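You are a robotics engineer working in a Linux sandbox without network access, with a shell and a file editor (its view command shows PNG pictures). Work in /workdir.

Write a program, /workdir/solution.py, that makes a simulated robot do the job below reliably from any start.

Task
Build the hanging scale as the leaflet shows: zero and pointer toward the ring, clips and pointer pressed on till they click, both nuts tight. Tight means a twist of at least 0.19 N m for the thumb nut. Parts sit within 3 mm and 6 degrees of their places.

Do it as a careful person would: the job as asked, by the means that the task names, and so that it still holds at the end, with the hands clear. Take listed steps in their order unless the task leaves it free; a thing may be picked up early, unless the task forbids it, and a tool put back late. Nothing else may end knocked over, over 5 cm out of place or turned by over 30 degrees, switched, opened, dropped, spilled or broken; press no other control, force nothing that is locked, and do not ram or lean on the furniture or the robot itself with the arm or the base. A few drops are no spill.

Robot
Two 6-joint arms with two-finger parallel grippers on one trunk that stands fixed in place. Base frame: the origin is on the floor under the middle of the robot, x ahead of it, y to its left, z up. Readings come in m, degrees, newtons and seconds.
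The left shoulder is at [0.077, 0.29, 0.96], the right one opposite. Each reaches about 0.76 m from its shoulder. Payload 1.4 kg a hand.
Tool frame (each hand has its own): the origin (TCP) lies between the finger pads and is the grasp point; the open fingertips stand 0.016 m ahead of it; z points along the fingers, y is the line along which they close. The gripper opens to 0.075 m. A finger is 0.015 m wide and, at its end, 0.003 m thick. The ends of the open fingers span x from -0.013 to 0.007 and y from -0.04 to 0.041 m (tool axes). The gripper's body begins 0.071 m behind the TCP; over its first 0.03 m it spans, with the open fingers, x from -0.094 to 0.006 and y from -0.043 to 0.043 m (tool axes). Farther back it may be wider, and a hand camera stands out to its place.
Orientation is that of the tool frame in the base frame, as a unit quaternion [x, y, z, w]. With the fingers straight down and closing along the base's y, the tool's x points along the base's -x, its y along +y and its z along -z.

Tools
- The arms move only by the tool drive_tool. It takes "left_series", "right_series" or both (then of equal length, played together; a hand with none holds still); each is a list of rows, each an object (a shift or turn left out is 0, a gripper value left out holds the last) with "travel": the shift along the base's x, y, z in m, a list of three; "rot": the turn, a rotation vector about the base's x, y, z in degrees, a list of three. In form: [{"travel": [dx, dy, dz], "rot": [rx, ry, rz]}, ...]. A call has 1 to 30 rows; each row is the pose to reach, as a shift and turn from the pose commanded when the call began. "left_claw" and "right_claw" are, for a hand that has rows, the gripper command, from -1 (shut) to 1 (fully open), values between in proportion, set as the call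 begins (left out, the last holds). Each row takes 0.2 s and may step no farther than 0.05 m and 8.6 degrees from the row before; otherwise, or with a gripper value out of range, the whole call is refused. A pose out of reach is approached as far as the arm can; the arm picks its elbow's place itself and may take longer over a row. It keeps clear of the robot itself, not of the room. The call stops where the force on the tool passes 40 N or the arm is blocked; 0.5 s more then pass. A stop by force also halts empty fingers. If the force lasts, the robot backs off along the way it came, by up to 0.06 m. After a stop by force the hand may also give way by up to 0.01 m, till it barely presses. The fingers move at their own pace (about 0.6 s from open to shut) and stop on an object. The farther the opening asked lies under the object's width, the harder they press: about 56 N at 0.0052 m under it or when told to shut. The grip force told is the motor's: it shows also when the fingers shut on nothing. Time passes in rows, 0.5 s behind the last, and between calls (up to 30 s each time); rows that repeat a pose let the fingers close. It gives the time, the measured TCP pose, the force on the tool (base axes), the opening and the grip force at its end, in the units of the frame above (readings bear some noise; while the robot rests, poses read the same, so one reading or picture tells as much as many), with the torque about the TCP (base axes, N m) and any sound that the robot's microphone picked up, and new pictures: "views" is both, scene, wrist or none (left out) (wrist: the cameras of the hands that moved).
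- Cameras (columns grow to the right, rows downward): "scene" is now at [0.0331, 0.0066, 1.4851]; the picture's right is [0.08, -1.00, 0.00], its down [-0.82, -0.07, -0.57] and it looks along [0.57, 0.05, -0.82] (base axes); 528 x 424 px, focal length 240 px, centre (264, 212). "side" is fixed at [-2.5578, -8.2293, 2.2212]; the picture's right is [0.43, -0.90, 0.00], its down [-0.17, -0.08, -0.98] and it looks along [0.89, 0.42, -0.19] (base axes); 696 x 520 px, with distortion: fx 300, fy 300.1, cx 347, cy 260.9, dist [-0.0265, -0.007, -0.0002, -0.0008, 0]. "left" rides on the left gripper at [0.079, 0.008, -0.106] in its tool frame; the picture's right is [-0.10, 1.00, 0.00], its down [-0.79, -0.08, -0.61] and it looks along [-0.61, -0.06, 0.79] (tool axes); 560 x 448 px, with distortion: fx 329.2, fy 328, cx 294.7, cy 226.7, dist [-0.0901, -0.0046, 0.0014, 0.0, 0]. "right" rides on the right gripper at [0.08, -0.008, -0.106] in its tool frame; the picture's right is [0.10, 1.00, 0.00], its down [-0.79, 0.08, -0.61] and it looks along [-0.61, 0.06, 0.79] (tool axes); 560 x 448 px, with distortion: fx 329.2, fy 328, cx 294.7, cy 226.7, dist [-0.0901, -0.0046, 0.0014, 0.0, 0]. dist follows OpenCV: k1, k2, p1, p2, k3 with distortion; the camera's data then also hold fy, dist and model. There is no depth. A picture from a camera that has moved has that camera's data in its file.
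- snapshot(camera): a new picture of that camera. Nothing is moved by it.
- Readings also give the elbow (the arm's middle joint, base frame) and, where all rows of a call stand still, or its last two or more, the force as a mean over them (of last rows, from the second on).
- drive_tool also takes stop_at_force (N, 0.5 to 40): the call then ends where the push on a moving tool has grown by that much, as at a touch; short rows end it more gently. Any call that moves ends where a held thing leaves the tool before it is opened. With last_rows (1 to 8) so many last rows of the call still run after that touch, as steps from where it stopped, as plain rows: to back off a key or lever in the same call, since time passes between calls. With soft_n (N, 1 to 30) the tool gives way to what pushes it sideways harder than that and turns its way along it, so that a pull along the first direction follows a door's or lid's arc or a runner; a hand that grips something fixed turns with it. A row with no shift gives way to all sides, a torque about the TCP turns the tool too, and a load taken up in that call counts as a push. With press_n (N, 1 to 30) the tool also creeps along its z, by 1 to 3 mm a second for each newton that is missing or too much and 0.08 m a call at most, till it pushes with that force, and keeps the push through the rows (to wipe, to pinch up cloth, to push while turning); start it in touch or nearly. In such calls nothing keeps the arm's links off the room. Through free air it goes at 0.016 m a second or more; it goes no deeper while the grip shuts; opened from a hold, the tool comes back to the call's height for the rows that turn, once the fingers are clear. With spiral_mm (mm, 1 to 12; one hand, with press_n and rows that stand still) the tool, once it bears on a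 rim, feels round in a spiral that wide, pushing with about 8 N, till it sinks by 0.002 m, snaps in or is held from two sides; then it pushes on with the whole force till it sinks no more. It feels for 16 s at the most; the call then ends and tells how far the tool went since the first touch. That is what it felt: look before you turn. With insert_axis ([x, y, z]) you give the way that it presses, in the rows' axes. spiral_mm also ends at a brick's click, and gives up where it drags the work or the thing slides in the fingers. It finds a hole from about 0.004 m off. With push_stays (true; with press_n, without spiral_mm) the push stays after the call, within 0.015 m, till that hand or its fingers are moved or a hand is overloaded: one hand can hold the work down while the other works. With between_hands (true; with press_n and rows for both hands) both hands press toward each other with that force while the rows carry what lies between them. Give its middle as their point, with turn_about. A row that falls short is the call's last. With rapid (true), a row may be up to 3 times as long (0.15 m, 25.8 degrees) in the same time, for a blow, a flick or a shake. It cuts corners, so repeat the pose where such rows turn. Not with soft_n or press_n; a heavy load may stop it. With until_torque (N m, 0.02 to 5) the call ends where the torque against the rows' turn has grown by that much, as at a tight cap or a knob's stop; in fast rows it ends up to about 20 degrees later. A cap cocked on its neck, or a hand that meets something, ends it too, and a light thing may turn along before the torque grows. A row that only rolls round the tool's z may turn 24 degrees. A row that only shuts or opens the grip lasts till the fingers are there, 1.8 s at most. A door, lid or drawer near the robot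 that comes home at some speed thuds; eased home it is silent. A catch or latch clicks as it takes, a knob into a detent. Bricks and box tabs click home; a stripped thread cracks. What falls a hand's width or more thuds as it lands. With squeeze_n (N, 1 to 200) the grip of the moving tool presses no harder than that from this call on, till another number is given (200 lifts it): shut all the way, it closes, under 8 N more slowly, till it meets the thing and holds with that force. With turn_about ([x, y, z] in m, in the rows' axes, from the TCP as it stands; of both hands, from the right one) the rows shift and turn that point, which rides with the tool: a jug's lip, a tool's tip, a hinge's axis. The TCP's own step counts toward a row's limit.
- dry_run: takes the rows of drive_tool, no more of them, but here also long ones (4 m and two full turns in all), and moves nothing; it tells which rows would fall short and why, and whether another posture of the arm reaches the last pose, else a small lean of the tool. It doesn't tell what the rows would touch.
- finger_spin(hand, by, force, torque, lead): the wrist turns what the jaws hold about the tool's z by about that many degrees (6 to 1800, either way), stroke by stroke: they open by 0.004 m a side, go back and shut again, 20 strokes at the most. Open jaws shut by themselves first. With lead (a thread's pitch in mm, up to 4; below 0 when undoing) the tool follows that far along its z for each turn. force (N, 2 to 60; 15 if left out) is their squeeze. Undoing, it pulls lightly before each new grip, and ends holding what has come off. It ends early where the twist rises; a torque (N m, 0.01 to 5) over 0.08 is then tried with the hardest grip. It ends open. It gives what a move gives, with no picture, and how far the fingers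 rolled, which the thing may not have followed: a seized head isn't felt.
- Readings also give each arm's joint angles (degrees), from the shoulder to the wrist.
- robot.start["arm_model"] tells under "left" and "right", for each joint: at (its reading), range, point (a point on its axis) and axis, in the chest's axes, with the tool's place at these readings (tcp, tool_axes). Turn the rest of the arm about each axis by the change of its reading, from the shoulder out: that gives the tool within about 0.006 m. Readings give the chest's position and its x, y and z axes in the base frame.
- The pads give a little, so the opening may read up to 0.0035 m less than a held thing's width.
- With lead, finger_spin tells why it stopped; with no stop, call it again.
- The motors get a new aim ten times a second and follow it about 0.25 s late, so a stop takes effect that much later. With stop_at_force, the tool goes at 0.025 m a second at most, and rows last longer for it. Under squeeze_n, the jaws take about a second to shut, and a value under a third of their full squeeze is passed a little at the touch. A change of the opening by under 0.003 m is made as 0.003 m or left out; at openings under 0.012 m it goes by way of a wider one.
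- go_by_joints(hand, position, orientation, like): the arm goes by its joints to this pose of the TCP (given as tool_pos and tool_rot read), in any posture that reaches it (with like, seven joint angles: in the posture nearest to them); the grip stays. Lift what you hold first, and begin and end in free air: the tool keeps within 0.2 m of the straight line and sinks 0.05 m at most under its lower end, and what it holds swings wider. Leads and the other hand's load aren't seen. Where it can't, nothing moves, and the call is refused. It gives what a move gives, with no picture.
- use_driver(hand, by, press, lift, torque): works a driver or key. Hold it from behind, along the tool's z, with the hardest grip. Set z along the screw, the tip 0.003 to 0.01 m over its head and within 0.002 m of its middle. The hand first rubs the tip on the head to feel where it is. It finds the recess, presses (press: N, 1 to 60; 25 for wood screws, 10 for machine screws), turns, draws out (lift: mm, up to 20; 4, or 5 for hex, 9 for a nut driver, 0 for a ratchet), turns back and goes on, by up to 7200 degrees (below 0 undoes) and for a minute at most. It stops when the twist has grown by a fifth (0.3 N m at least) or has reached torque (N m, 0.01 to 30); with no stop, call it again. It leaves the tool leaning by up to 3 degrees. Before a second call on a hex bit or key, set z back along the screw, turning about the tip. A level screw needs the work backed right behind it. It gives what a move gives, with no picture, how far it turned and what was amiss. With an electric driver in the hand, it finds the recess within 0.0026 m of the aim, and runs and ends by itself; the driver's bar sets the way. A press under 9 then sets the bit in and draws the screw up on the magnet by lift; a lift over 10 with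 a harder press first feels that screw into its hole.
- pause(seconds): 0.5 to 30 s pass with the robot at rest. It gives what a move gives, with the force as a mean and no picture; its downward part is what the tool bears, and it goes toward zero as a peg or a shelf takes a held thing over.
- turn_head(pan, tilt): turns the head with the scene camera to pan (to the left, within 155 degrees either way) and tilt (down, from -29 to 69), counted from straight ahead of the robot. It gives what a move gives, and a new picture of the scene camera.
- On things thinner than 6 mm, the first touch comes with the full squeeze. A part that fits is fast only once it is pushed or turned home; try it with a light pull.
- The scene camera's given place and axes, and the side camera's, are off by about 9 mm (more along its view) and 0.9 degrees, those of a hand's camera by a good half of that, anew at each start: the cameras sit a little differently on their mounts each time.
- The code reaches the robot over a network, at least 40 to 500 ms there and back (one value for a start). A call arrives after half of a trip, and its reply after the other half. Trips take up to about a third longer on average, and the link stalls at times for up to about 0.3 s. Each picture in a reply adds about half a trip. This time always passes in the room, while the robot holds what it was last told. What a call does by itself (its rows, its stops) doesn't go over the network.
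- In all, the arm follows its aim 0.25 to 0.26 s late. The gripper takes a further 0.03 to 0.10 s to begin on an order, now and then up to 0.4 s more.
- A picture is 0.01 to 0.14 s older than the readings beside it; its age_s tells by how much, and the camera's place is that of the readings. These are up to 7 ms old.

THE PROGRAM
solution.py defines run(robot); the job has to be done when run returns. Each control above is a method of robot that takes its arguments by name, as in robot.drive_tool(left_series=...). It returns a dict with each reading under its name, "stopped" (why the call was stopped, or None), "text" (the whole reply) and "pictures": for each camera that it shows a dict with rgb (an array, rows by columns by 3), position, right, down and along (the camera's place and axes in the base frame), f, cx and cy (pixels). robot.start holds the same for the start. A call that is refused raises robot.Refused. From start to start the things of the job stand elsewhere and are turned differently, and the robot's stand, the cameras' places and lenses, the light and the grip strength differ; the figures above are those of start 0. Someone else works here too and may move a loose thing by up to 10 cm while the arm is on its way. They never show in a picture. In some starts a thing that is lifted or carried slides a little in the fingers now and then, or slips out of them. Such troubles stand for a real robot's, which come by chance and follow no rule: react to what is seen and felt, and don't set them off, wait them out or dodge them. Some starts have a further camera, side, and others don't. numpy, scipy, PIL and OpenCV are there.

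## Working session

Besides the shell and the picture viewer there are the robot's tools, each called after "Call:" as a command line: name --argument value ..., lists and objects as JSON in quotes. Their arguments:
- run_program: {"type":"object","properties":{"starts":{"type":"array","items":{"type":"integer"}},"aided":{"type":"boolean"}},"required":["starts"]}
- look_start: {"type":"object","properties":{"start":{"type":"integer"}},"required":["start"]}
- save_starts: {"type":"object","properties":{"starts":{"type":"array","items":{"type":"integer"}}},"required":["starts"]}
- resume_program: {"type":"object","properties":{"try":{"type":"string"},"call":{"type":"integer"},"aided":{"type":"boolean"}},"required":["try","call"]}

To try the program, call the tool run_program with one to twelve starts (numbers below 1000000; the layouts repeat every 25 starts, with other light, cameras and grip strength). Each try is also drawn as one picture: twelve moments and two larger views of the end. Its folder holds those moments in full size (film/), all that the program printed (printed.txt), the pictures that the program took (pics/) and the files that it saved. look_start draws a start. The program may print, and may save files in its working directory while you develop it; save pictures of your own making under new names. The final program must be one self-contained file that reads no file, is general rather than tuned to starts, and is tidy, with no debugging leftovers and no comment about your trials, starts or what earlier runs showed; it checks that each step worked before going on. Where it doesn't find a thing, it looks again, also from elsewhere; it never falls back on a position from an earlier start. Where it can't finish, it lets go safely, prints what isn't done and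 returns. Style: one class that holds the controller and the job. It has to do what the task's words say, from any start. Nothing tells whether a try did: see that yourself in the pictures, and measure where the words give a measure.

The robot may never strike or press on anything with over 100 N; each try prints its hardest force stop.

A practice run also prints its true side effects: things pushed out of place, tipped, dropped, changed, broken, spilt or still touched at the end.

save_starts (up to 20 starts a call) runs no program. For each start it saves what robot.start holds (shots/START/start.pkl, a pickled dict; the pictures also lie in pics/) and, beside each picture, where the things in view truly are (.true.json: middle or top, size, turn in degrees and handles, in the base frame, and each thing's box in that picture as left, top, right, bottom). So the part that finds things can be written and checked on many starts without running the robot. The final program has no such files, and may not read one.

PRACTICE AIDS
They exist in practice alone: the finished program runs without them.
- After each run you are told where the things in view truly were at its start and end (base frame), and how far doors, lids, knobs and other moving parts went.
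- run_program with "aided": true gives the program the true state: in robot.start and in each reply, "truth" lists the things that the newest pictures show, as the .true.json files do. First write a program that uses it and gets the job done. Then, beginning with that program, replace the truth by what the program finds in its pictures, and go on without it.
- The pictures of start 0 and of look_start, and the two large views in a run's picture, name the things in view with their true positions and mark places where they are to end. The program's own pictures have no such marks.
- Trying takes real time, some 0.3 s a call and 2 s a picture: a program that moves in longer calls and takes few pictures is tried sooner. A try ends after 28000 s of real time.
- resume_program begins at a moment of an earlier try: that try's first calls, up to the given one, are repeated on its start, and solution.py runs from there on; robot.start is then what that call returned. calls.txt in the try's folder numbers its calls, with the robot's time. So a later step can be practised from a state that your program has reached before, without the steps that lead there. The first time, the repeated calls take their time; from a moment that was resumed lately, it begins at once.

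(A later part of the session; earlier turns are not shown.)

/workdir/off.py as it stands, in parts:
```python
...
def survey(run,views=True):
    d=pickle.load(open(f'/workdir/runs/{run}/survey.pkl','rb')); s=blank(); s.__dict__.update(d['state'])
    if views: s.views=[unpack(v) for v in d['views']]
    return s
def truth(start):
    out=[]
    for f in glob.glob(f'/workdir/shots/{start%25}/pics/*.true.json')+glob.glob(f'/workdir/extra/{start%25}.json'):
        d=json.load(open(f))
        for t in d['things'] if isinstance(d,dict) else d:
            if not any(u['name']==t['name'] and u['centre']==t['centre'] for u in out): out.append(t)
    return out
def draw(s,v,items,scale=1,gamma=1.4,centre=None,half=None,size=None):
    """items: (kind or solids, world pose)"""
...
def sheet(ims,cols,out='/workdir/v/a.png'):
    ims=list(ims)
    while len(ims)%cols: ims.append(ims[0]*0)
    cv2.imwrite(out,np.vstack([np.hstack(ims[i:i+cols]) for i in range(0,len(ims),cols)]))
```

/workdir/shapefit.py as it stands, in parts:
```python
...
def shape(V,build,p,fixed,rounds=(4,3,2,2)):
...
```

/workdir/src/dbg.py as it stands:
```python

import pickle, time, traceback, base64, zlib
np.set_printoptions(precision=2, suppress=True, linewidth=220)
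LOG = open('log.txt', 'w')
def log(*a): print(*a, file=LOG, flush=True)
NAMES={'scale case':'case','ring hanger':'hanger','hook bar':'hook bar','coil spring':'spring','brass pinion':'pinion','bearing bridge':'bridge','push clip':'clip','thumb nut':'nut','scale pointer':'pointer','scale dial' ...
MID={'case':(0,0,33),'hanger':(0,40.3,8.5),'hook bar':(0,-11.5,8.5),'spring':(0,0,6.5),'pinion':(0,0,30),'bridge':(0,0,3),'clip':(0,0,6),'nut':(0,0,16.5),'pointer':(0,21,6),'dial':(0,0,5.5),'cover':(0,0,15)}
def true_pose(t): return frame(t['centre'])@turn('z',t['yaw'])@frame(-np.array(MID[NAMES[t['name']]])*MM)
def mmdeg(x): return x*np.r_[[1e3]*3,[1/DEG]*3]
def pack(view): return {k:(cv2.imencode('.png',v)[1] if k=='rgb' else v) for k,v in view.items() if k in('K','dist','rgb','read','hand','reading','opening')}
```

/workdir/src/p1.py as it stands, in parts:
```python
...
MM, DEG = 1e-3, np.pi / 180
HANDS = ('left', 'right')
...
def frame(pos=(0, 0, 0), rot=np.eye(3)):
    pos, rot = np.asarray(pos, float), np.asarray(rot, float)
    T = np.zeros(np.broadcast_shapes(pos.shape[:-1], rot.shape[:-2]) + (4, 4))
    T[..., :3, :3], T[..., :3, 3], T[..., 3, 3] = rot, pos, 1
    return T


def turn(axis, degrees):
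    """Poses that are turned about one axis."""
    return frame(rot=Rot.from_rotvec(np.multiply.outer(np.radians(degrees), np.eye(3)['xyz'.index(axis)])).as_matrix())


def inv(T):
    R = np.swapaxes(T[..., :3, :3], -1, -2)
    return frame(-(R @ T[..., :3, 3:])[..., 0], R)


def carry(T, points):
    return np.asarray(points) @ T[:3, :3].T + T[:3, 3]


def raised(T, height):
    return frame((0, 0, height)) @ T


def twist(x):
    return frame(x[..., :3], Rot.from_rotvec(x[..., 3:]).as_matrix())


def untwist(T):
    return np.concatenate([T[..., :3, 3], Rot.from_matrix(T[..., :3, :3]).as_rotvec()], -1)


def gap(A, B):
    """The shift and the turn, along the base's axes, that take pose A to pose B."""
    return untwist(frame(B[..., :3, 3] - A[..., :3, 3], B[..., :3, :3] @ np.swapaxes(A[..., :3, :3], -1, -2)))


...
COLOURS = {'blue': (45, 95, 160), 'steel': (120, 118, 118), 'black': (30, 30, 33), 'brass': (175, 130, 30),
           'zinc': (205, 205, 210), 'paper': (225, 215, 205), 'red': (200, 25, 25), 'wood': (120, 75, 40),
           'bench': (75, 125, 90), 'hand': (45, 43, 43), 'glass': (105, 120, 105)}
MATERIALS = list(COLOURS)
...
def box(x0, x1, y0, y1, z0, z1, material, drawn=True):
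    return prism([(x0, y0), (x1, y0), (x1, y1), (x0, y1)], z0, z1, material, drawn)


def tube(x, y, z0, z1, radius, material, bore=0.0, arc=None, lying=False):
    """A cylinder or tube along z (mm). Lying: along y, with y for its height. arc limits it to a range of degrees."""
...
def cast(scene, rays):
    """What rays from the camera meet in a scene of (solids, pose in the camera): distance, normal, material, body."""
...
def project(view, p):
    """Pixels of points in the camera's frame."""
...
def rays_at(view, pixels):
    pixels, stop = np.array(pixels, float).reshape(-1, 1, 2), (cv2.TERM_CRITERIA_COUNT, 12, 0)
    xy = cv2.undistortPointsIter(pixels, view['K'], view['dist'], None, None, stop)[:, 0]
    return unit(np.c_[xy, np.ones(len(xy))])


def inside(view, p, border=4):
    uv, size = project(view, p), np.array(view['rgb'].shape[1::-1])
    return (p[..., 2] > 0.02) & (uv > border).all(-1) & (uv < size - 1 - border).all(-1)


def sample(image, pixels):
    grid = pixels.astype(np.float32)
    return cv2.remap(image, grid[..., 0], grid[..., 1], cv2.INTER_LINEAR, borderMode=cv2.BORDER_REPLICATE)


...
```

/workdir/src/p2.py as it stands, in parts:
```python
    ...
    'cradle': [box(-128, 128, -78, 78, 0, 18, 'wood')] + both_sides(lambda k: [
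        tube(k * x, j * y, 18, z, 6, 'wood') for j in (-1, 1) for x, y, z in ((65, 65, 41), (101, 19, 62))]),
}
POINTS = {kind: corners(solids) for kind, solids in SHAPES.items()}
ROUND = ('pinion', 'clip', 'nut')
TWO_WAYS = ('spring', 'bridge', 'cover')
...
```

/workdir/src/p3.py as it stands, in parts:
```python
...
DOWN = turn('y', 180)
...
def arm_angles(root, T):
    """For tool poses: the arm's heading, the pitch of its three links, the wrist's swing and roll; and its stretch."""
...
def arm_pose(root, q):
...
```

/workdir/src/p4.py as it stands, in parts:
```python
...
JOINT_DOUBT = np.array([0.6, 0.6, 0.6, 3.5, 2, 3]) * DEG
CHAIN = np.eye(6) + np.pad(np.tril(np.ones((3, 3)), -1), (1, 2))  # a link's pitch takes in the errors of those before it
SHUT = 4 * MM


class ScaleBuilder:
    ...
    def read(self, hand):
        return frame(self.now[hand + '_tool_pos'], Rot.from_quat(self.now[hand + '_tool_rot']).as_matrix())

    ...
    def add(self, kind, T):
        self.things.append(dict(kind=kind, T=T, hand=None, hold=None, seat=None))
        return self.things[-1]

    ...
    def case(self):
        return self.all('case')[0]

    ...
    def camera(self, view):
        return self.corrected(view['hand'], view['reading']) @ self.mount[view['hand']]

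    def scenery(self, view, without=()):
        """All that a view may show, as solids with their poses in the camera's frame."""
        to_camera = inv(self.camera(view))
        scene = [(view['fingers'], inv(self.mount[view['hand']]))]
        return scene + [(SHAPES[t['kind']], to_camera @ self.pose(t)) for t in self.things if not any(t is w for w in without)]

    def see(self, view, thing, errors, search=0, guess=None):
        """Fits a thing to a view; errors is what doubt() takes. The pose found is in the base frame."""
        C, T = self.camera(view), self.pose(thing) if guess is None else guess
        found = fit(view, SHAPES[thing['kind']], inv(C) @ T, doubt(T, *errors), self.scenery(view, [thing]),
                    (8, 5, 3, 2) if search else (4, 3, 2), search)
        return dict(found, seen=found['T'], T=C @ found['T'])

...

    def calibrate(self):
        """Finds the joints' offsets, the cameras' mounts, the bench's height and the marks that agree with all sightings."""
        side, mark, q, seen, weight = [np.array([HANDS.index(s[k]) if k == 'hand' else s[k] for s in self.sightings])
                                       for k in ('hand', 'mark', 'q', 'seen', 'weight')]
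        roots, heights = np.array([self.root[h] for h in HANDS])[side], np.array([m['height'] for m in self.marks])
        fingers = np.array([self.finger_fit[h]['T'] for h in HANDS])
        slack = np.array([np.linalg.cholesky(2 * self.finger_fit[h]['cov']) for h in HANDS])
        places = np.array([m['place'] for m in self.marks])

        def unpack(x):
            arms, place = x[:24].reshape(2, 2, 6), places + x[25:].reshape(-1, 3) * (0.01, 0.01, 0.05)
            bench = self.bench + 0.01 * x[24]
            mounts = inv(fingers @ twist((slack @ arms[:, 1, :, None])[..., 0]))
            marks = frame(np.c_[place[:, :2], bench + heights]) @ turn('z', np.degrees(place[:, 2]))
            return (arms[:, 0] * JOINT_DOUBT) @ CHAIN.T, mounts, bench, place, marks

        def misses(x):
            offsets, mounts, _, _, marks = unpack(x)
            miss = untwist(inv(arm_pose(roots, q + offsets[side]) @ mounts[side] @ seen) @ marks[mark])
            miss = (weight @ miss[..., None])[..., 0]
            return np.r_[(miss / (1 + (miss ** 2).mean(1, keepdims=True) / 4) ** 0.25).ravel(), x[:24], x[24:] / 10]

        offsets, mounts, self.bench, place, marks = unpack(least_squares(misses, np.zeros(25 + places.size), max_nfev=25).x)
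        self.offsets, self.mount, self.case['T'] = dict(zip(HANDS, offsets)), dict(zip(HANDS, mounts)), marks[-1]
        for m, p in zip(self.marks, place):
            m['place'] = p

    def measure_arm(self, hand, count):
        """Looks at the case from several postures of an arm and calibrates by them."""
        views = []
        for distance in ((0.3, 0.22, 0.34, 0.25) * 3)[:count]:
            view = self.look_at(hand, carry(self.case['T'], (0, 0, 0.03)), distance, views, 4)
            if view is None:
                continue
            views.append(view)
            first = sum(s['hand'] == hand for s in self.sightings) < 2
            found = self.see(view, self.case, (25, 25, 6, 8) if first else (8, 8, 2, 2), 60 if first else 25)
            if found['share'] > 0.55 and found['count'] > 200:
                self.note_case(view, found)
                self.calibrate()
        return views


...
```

```bash
cd /workdir && python - <<'E'
p='/workdir/src/p4.py'; t=open(p).read()
a=t.index("    def calibrate(self):"); b=t.index("    def measure_arm")
t=t[:a]+'''    def calibrate(self):
        """Finds the errors of the arms and cameras, the bench's height and the marks that agree with all sightings."""
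        side, mark, q, seen, weight = [np.array([HANDS.index(s[k]) if k == 'hand' else s[k] for s in self.sightings])
                                       for k in ('hand', 'mark', 'q', 'seen', 'weight')]
        given, places = np.array([self.given_root[h] for h in HANDS]), np.array([m['place'] for m in self.marks])
        fingers = np.array([self.finger_fit[h]['T'] for h in HANDS])
        slack = np.array([np.linalg.cholesky(2 * self.finger_fit[h]['cov']) for h in HANDS])
        heights, ahead = np.array([m['height'] for m in self.marks]), arm_angles(np.zeros(3), AHEAD)[0]

        def unpack(x):
            arms, place = x[:30].reshape(2, 15), places + x[31:].reshape(-1, 3) * (0.01, 0.01, 0.05)
            offsets, bench = (arms[:, :6] * JOINT_DOUBT) @ CHAIN.T, self.bench + 0.01 * x[30]
            roots = given + AHEAD[:3, 3] - arm_pose(np.zeros(3), ahead + offsets)[:, :3, 3] + 3 * MM * arms[:, 6:9]
            mounts = inv(fingers @ twist((slack @ arms[:, 9:, None])[..., 0]))
            marks = frame(np.c_[place[:, :2], bench + heights]) @ turn('z', np.degrees(place[:, 2]))
            return offsets, roots, mounts, bench, place, marks

        def misses(x):
            offsets, roots, mounts, _, _, marks = unpack(x)
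            miss = untwist(inv(arm_pose(roots[side], q + offsets[side]) @ mounts[side] @ seen) @ marks[mark])
            miss = (weight @ miss[..., None])[..., 0]
            return np.r_[(miss / (1 + (miss ** 2).mean(1, keepdims=True) / 3) ** 0.4).ravel(), x[:30], x[30:] / 10]

        *arms, self.bench, place, marks = unpack(least_squares(misses, np.zeros(31 + places.size), max_nfev=25).x)
        self.offsets, self.root, self.mount = [dict(zip(HANDS, x)) for x in arms]
        self.case['T'] = marks[-1]
        for m, p in zip(self.marks, place):
            m['place'] = p

'''+t[b:]
t=t.replace("SHUT = 4 * MM\n","AHEAD = frame((0.33, 0, 0.05)) @ DOWN  # from an arm's root: about here its readings tell the tool's place best\nSHUT = 4 * MM\n")
open(p,'w').write(t)
p='/workdir/off.py'; t=open(p).read()
t=t.replace("s.__dict__.update(d['state'])\n","s.__dict__.update(d['state'])\n    if 'given_root' not in d['state']:\n        s.given_root=dict(s.root)\n        if s.sightings: s.calibrate(); s.calibrate()\n")
open(p,'w').write(t)
E
cat > /tmp/a.py <<'E'
exec(open('/workdir/off.py').read())
runs=['013_start0','013_start5']+['014_start%d'%k for k in(1,2,3,9,17,18,21,22)]
for r in runs:
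    t0=time.time(); s=survey(r,False); st=int(r.split('start')[1]); T=true_pose([t for t in truth(st) if t['name']=='scale case'][0])
    e=np.array([mmdeg(gap(s.case['T'],arm_pose(s.root[x['hand']],x['q']+s.offsets[x['hand']])@s.mount[x['hand']]@x['seen'])) for x in s.sightings])
    print(r,mmdeg(gap(T,s.case['T'])),np.median(np.abs(e),0),np.abs(e).max(0),round(time.time()-t0,1))
E
python /tmp/a.py
```

```text
013_start0 [ 2.65  0.61 -1.15  0.    0.    0.2 ] [0.62 0.62 0.77 0.07 0.15 0.09] [1.76 1.84 1.97 0.36 0.44 0.48] 0.8
013_start5 [ 3.93 -1.03 -1.04  0.    0.   -0.04] [0.59 0.88 0.37 0.07 0.15 0.1 ] [1.55 1.78 1.25 0.46 0.41 0.41] 0.4
014_start1 [ 2.13  1.14 -2.37  0.    0.    0.18] [0.36 0.65 0.45 0.11 0.11 0.12] [15.78  4.94  4.13  0.31  0.46  0.49] 0.3
014_start2 [ 2.97  0.   -1.11  0.    0.   -0.11] [0.44 1.06 0.5  0.1  0.12 0.13] [1.27 2.56 1.35 0.3  0.35 0.29] 0.4
014_start3 [ 2.13  0.37 -1.17  0.    0.   -0.04] [0.52 0.42 0.51 0.1  0.11 0.18] [1.05 1.97 1.26 0.26 0.36 0.31] 0.3
014_start9 [ 1.94 -0.   -0.52  0.    0.   -0.06] [0.74 0.64 0.54 0.11 0.19 0.09] [1.75 2.67 1.95 0.19 0.31 0.68] 0.4
014_start17 [ 2.38 -0.25 -1.36  0.    0.   -0.22] [0.49 0.5  0.78 0.09 0.17 0.12] [1.09 1.54 1.56 0.44 0.64 0.34] 0.4
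014_start18 [ 1.52  1.87 -1.13  0.    0.    0.35] [0.45 0.69 0.31 0.1  0.22 0.18] [9.4  1.7  2.19 0.42 0.42 0.43] 0.4
014_start21 [ 2.09 -0.29 -2.12  0.    0.   -0.31] [0.56 0.69 0.57 0.07 0.16 0.17] [1.81 1.44 1.36 0.26 0.4  0.42] 0.4
014_start22 [ 1.95  0.35 -0.1   0.    0.    0.09] [0.55 0.73 0.33 0.11 0.07 0.12] [1.48 1.45 1.09 0.37 0.33 0.27] 0.7
```

```bash
cd /workdir; cat > /tmp/a.py <<'E'
exec(open('/workdir/off.py').read())
runs=['014_start%d'%k for k in(1,2,3,9,17,18,21,22)]
ims=[]
for r in runs:
    s=survey(r)
    ims+= [draw(s,s.views[i],[],0.7,1.0) for i in (5,6)]
sheet(ims,4)
E
python /tmp/a.py
```

```text
(no output)
```

View /workdir/v/a.png

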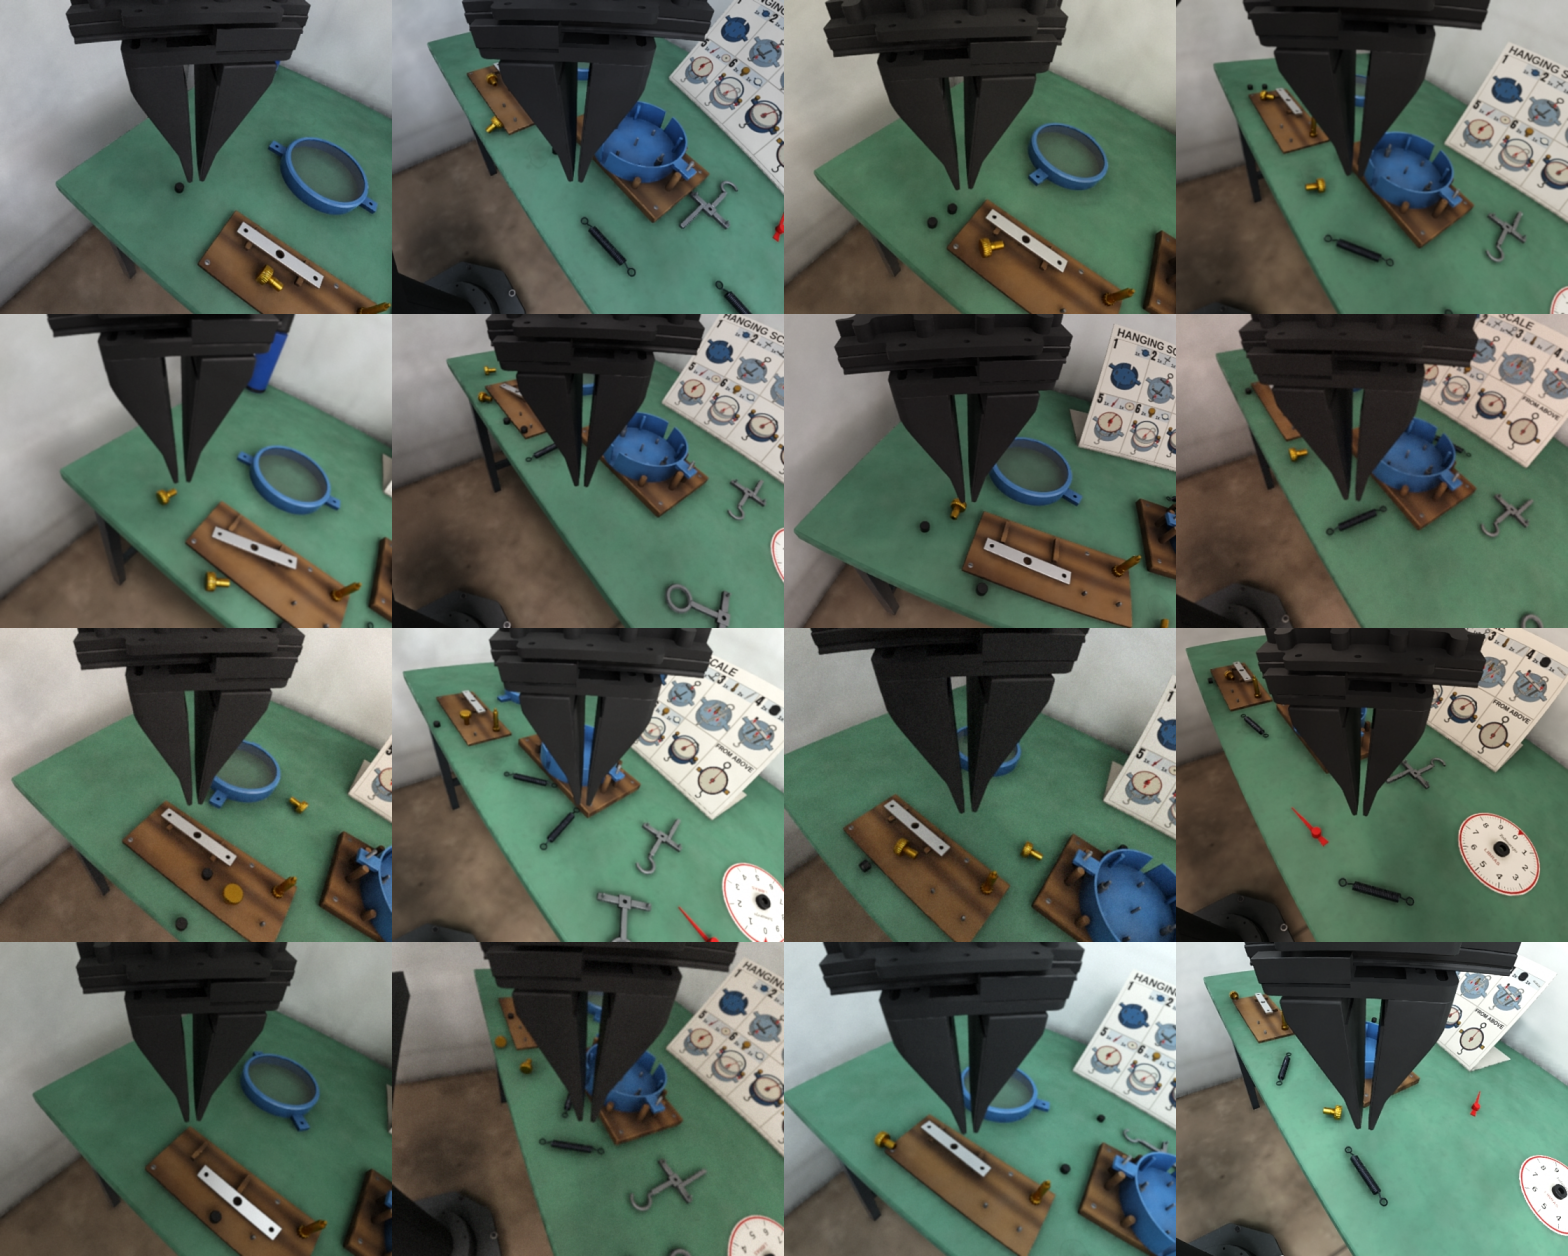

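```bash
cd /workdir && cat >> off.py <<'E'
def ortho(s,v,z,x0,x1,y0,y1,res,T=np.eye(4)):
    xs=np.arange(x1,x0,-res); ys=np.arange(y1,y0,-res); X,Y=np.meshgrid(xs,ys,indexing='ij')
    p=carry(inv(s.camera(v))@T,np.stack([X,Y,0*X+z],-1)); im=sample(v['rgb'],project(v,p))*inside(v,p,0)[...,None]
    im=(255*(im[...,::-1]/255.)**(1/1.4)).astype(np.uint8).copy(); return im
def gridlines(im,x0,x1,y0,y1,res,step):
    for x in np.arange(np.ceil(x0/step)*step,x1,step):
        i=int(round((x1-x)/res)); im[min(i,len(im)-1),::3]=255; cv2.putText(im,'%d'%round(x*1e3),(0,i),0,.35,(0,255,255))
    for y in np.arange(np.ceil(y0/step)*step,y1,step):
        j=int(round((y1-y)/res)); im[::3,min(j,im.shape[1]-1)]=255; cv2.putText(im,'%d'%round(y*1e3),(j,10),0,.35,(0,255,255))
    return im
E
cat > /tmp/a.py <<'E'
exec(open('/workdir/off.py').read())
ims=[]
for r,i in (('013_start0',5),('014_start21',5),('014_start22',5),('014_start9',5)):
    s=survey(r); T=frame(s.case['T'][:3,3]*(1,1,0)+(0,0,s.bench)); a=(-.27,-.05,.13,.52,.0005)
    ims.append(gridlines(ortho(s,s.views[i],.008,*a,T),*a,.02))
sheet(ims,2)
E
python /tmp/a.py
```

```text
(no output)
```

View /workdir/v/a.png

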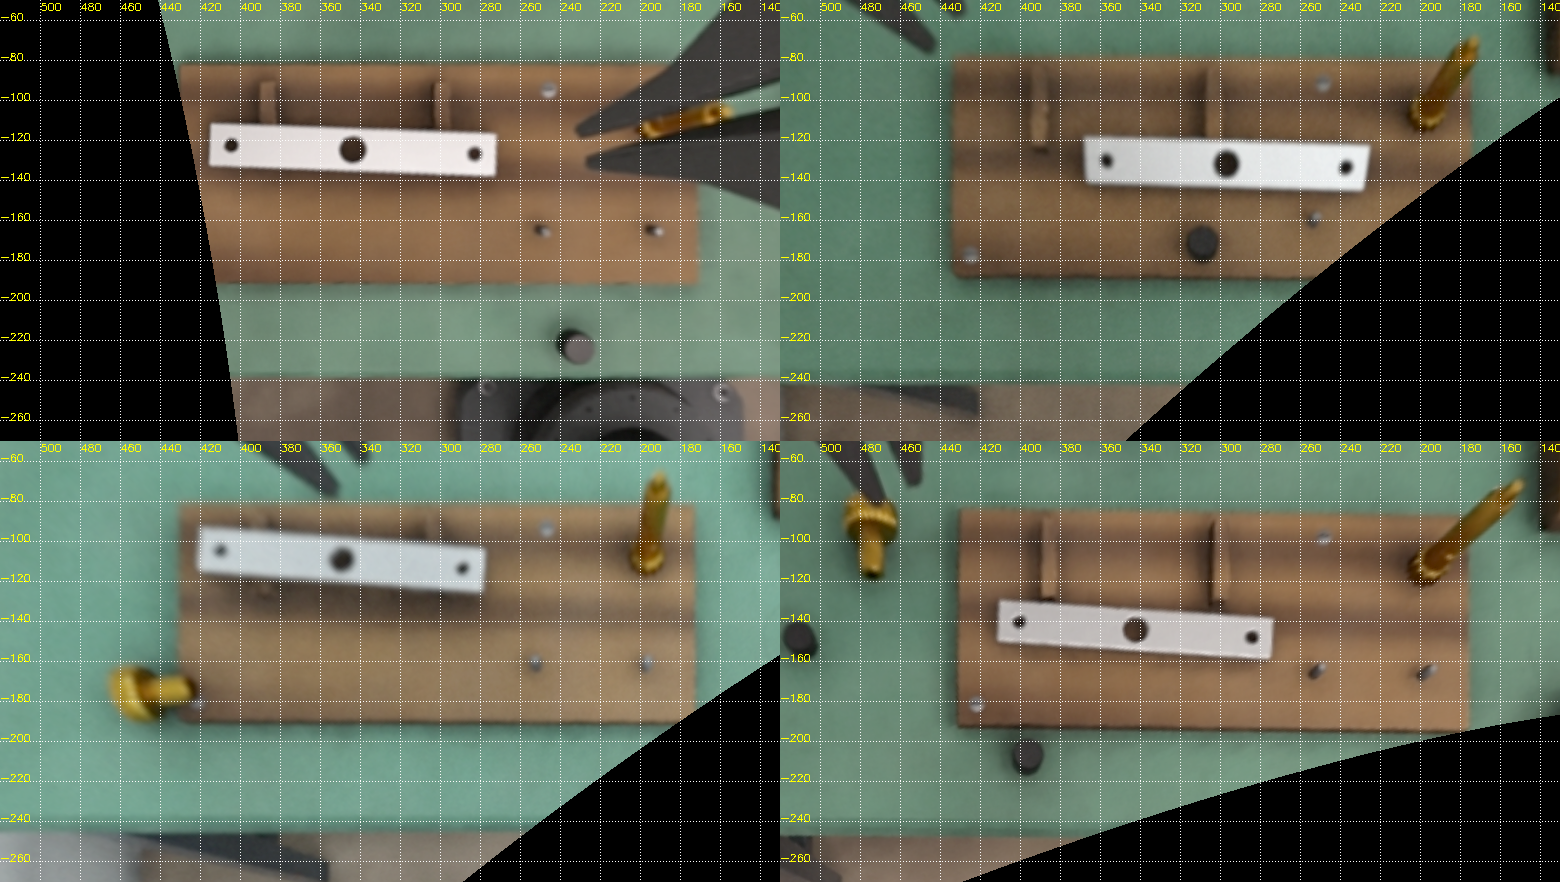

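```bash
cd /workdir && python - <<'E'
p='/workdir/src/p2.py'; t=open(p).read()
t=t.replace("""for x, y, z in ((65, 65, 41), (101, 19, 62))]),
""","""for x, y, z in ((65, 65, 41), (101, 19, 62))]),
    'board': [box(-130, 130, -55, 55, 0, 8, 'wood'), box(-4, 4, 8, 48, 8, 17, 'wood'), box(-89, -81, 8, 48, 8, 17, 'wood'),
              tube(50, -27, 8, 18, 2, 'steel'), tube(105, -27, 8, 18, 2, 'steel')],
""")
open(p,'w').write(t)
E
cat > /tmp/a.py <<'E'
exec(open('/workdir/off.py').read())
runs=['013_start0','013_start5']+['014_start%d'%k for k in(1,2,3,9,17,18,21,22)]
data={m:[] for m in MATERIALS}
for r in runs:
    s=survey(r); st=int(r.split('start')[1]); TT=truth(st); Tc=true_pose([t for t in TT if t['name']=='scale case'][0]); D=s.case['T']@inv(Tc)
    s.things=s.things[:1]; s.add('cradle',raised(s.case['T'],-.018)); s.add('board',frame((-.135,.303,-.018))@s.case['T'])
    for t in TT:
        if t['name'] in NAMES and NAMES[t['name']]!='case':
            k=NAMES[t['name']]; T=D@true_pose(t)
            if k=='nut': T=D@frame(t['centre'])@frame((0,0,-.0165)); 
            s.add(k,T)
    for v in s.views[2:]:
        rgb=cv2.GaussianBlur(v['rgb'].astype(np.float32),(0,0),0.8); L=np.log(rgb+6)
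        g=(L[...,1]-L[...,0]>0.17)&(L[...,1]-L[...,2]>0.03)
        if g.mean()<.03: continue
        F=L-np.median(L[g],0); F=np.stack([F[...,0]-F[...,1],F[...,2]-F[...,1],F.mean(-1)],-1)[::3,::3]
        uv=np.stack(np.meshgrid(np.arange(0,560,3),np.arange(0,448,3)),-1); d,n,mat,body=cast(s.scenery(v),rays_at(v,uv.reshape(-1,2)))
        mat=mat.reshape(uv.shape[:2]); body=body.reshape(mat.shape)
        for j,t in enumerate([None]+s.things):
            if t and t['kind']=='nut': continue
            for i,m in enumerate(MATERIALS):
                k=cv2.erode(((mat==i)&(body==j)).astype(np.uint8),np.ones((3,3)))>0
                if k.any(): data[m].append(F[k][::max(1,k.sum()//60)])
        data['bench'].append(F[g[::3,::3]&(body<0)][::40])
for m,d in data.items():
    if d: d=np.vstack(d); print(m,len(d),*[np.percentile(d[:,i],[3,15,50,85,97]) for i in range(3)])
pickle.dump(data,open('/tmp/col.pkl','wb'))
im=np.full((800,1600,3),255,np.uint8)
for m,d in data.items():
    if d:
        d=np.vstack(d); d=d[np.random.permutation(len(d))[:1500]]; c=COLOURS[m][::-1]
        if m=='hand': continue
        c={'zinc':(255,0,255),'paper':(255,255,0),'glass':(0,255,0)}.get(m,c)
        for a,b,v in d: cv2.circle(im,(int(300+a*200),int(300-b*200)),1,c,-1); cv2.circle(im,(int(1100+a*200),int(300-v*200)),1,c,-1)
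for k in np.arange(-1,2.1,.5):
    im[:,int(300+k*200)]=200; im[:,int(1100+k*200)]=200; im[int(300+k*200)]=200
cv2.imwrite('v/a.png',im)
E
python /tmp/a.py
```

```text
blue 21470 [-0.3  -0.25 -0.19 -0.08  0.02] [0.47 0.54 0.59 0.65 0.73] [-1.18 -0.73 -0.41 -0.06  0.17]
steel 7529 [0.05 0.21 0.31 0.36 0.38] [0.03 0.15 0.21 0.33 0.41] [-1.31 -0.93 -0.34  0.1   0.26]
black 8764 [0.03 0.18 0.3  0.34 0.43] [0.03 0.17 0.29 0.33 0.35] [-2.   -1.58 -1.05 -0.65 -0.33]
brass 1843 [0.48 0.6  0.7  0.87 1.02] [-1.54 -1.35 -1.18 -0.91 -0.58] [-1.5  -1.25 -0.93 -0.42  0.02]
zinc 2270 [0.36 0.36 0.38 0.41 0.55] [0.05 0.18 0.2  0.21 0.24] [-0.35  0.46  0.56  0.71  0.92]
paper 7577 [0.28 0.33 0.38 0.41 0.46] [0.12 0.14 0.17 0.19 0.24] [0.52 0.64 0.77 0.87 0.94]
red 219 [0.52 1.57 1.96 2.11 2.36] [-0.01  0.03  0.13  0.17  0.2 ] [-1.52 -1.24 -0.58 -0.37 -0.16]
wood 20735 [0.54 0.62 0.68 0.72 0.74] [-0.24 -0.21 -0.15 -0.07  0.02] [-1.42 -0.95 -0.49 -0.21 -0.07]
bench 43412 [-0.05 -0.03  0.    0.04  0.09] [-0.03 -0.01  0.    0.02  0.05] [-0.47 -0.16  0.    0.12  0.22]
hand 13420 [0.22 0.29 0.37 0.41 0.44] [0.08 0.13 0.17 0.2  0.24] [-2.31 -1.6  -1.21 -0.78  0.64]
glass 7694 [-0.01  0.12  0.24  0.31  0.33] [0.05 0.07 0.2  0.29 0.52] [-0.64 -0.36 -0.11  0.09  0.21]
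```

View /workdir/v/a.png

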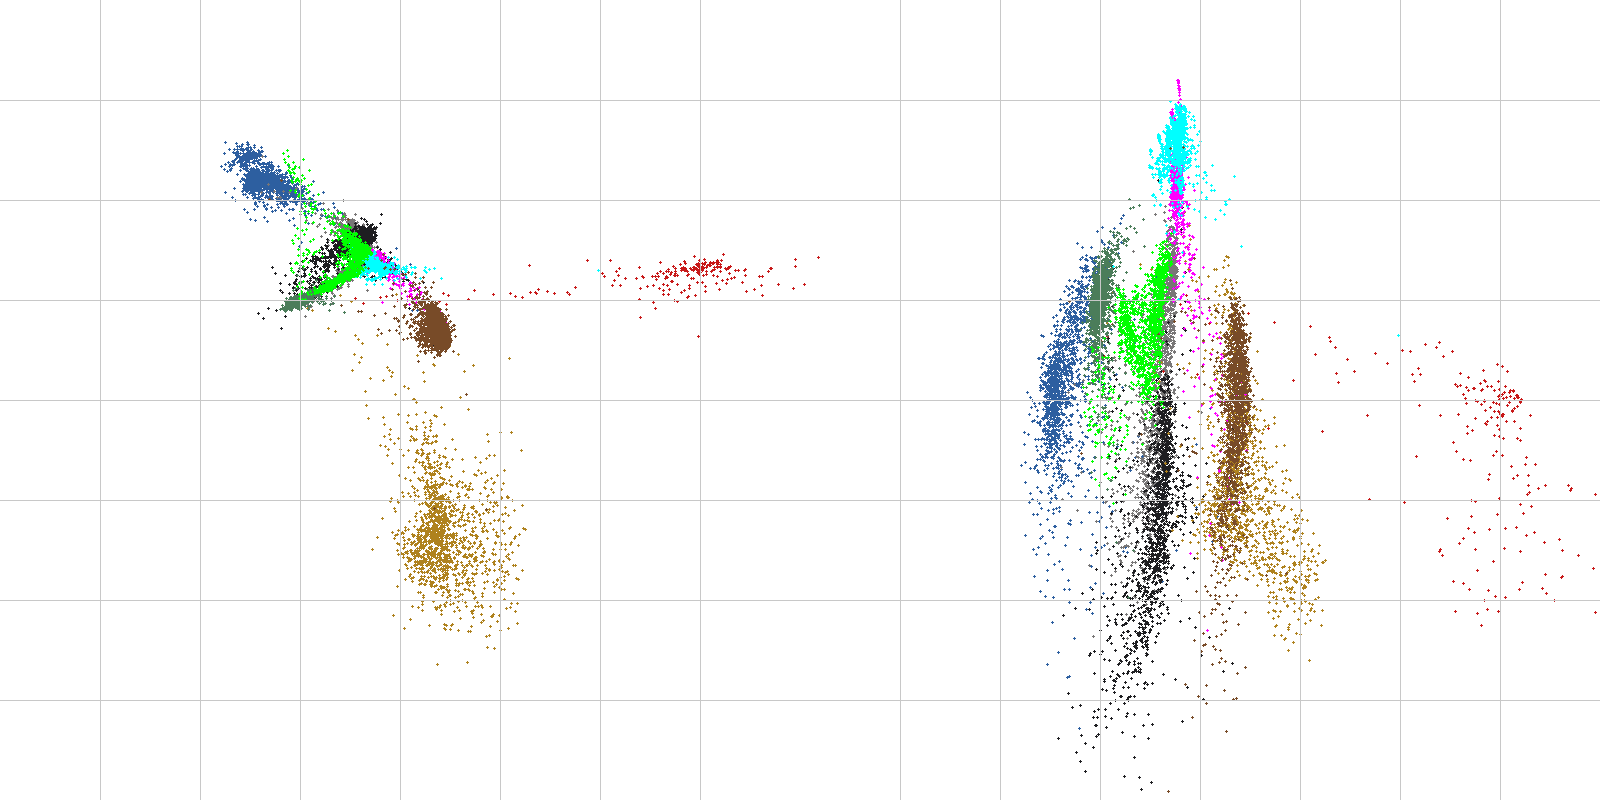

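```bash
cd /workdir && cat > /tmp/a.py <<'E'
exec(open('/workdir/off.py').read())
ims=[]
for r,i in (('013_start0',8),('014_start18',6)):
    s=survey(r); st=int(r.split('start')[1]); TT=truth(st); Tc=true_pose([t for t in TT if t['name']=='scale case'][0]); D=s.case['T']@inv(Tc)
    d=s.add('dial',D@true_pose([t for t in TT if t['name']=='scale dial'][0])); f=s.see(s.views[i],d,(5,1,.5,.01),15); print(f['share'],mmdeg(gap(d['T'],f['T'])))
    a=(-.085,.085,-.085,.085,.00025)
    ims.append(gridlines(ortho(s,s.views[i],.002,*a,f['T']),*a,.02))
sheet(ims,2)
E
python /tmp/a.py
```

```text
0.7679080712896463 [-4.47 -5.99 -2.42 -0.69 -0.02  0.  ]
0.9499389057611279 [-3.22 -2.59 -2.35  0.02  0.45  0.  ]
```

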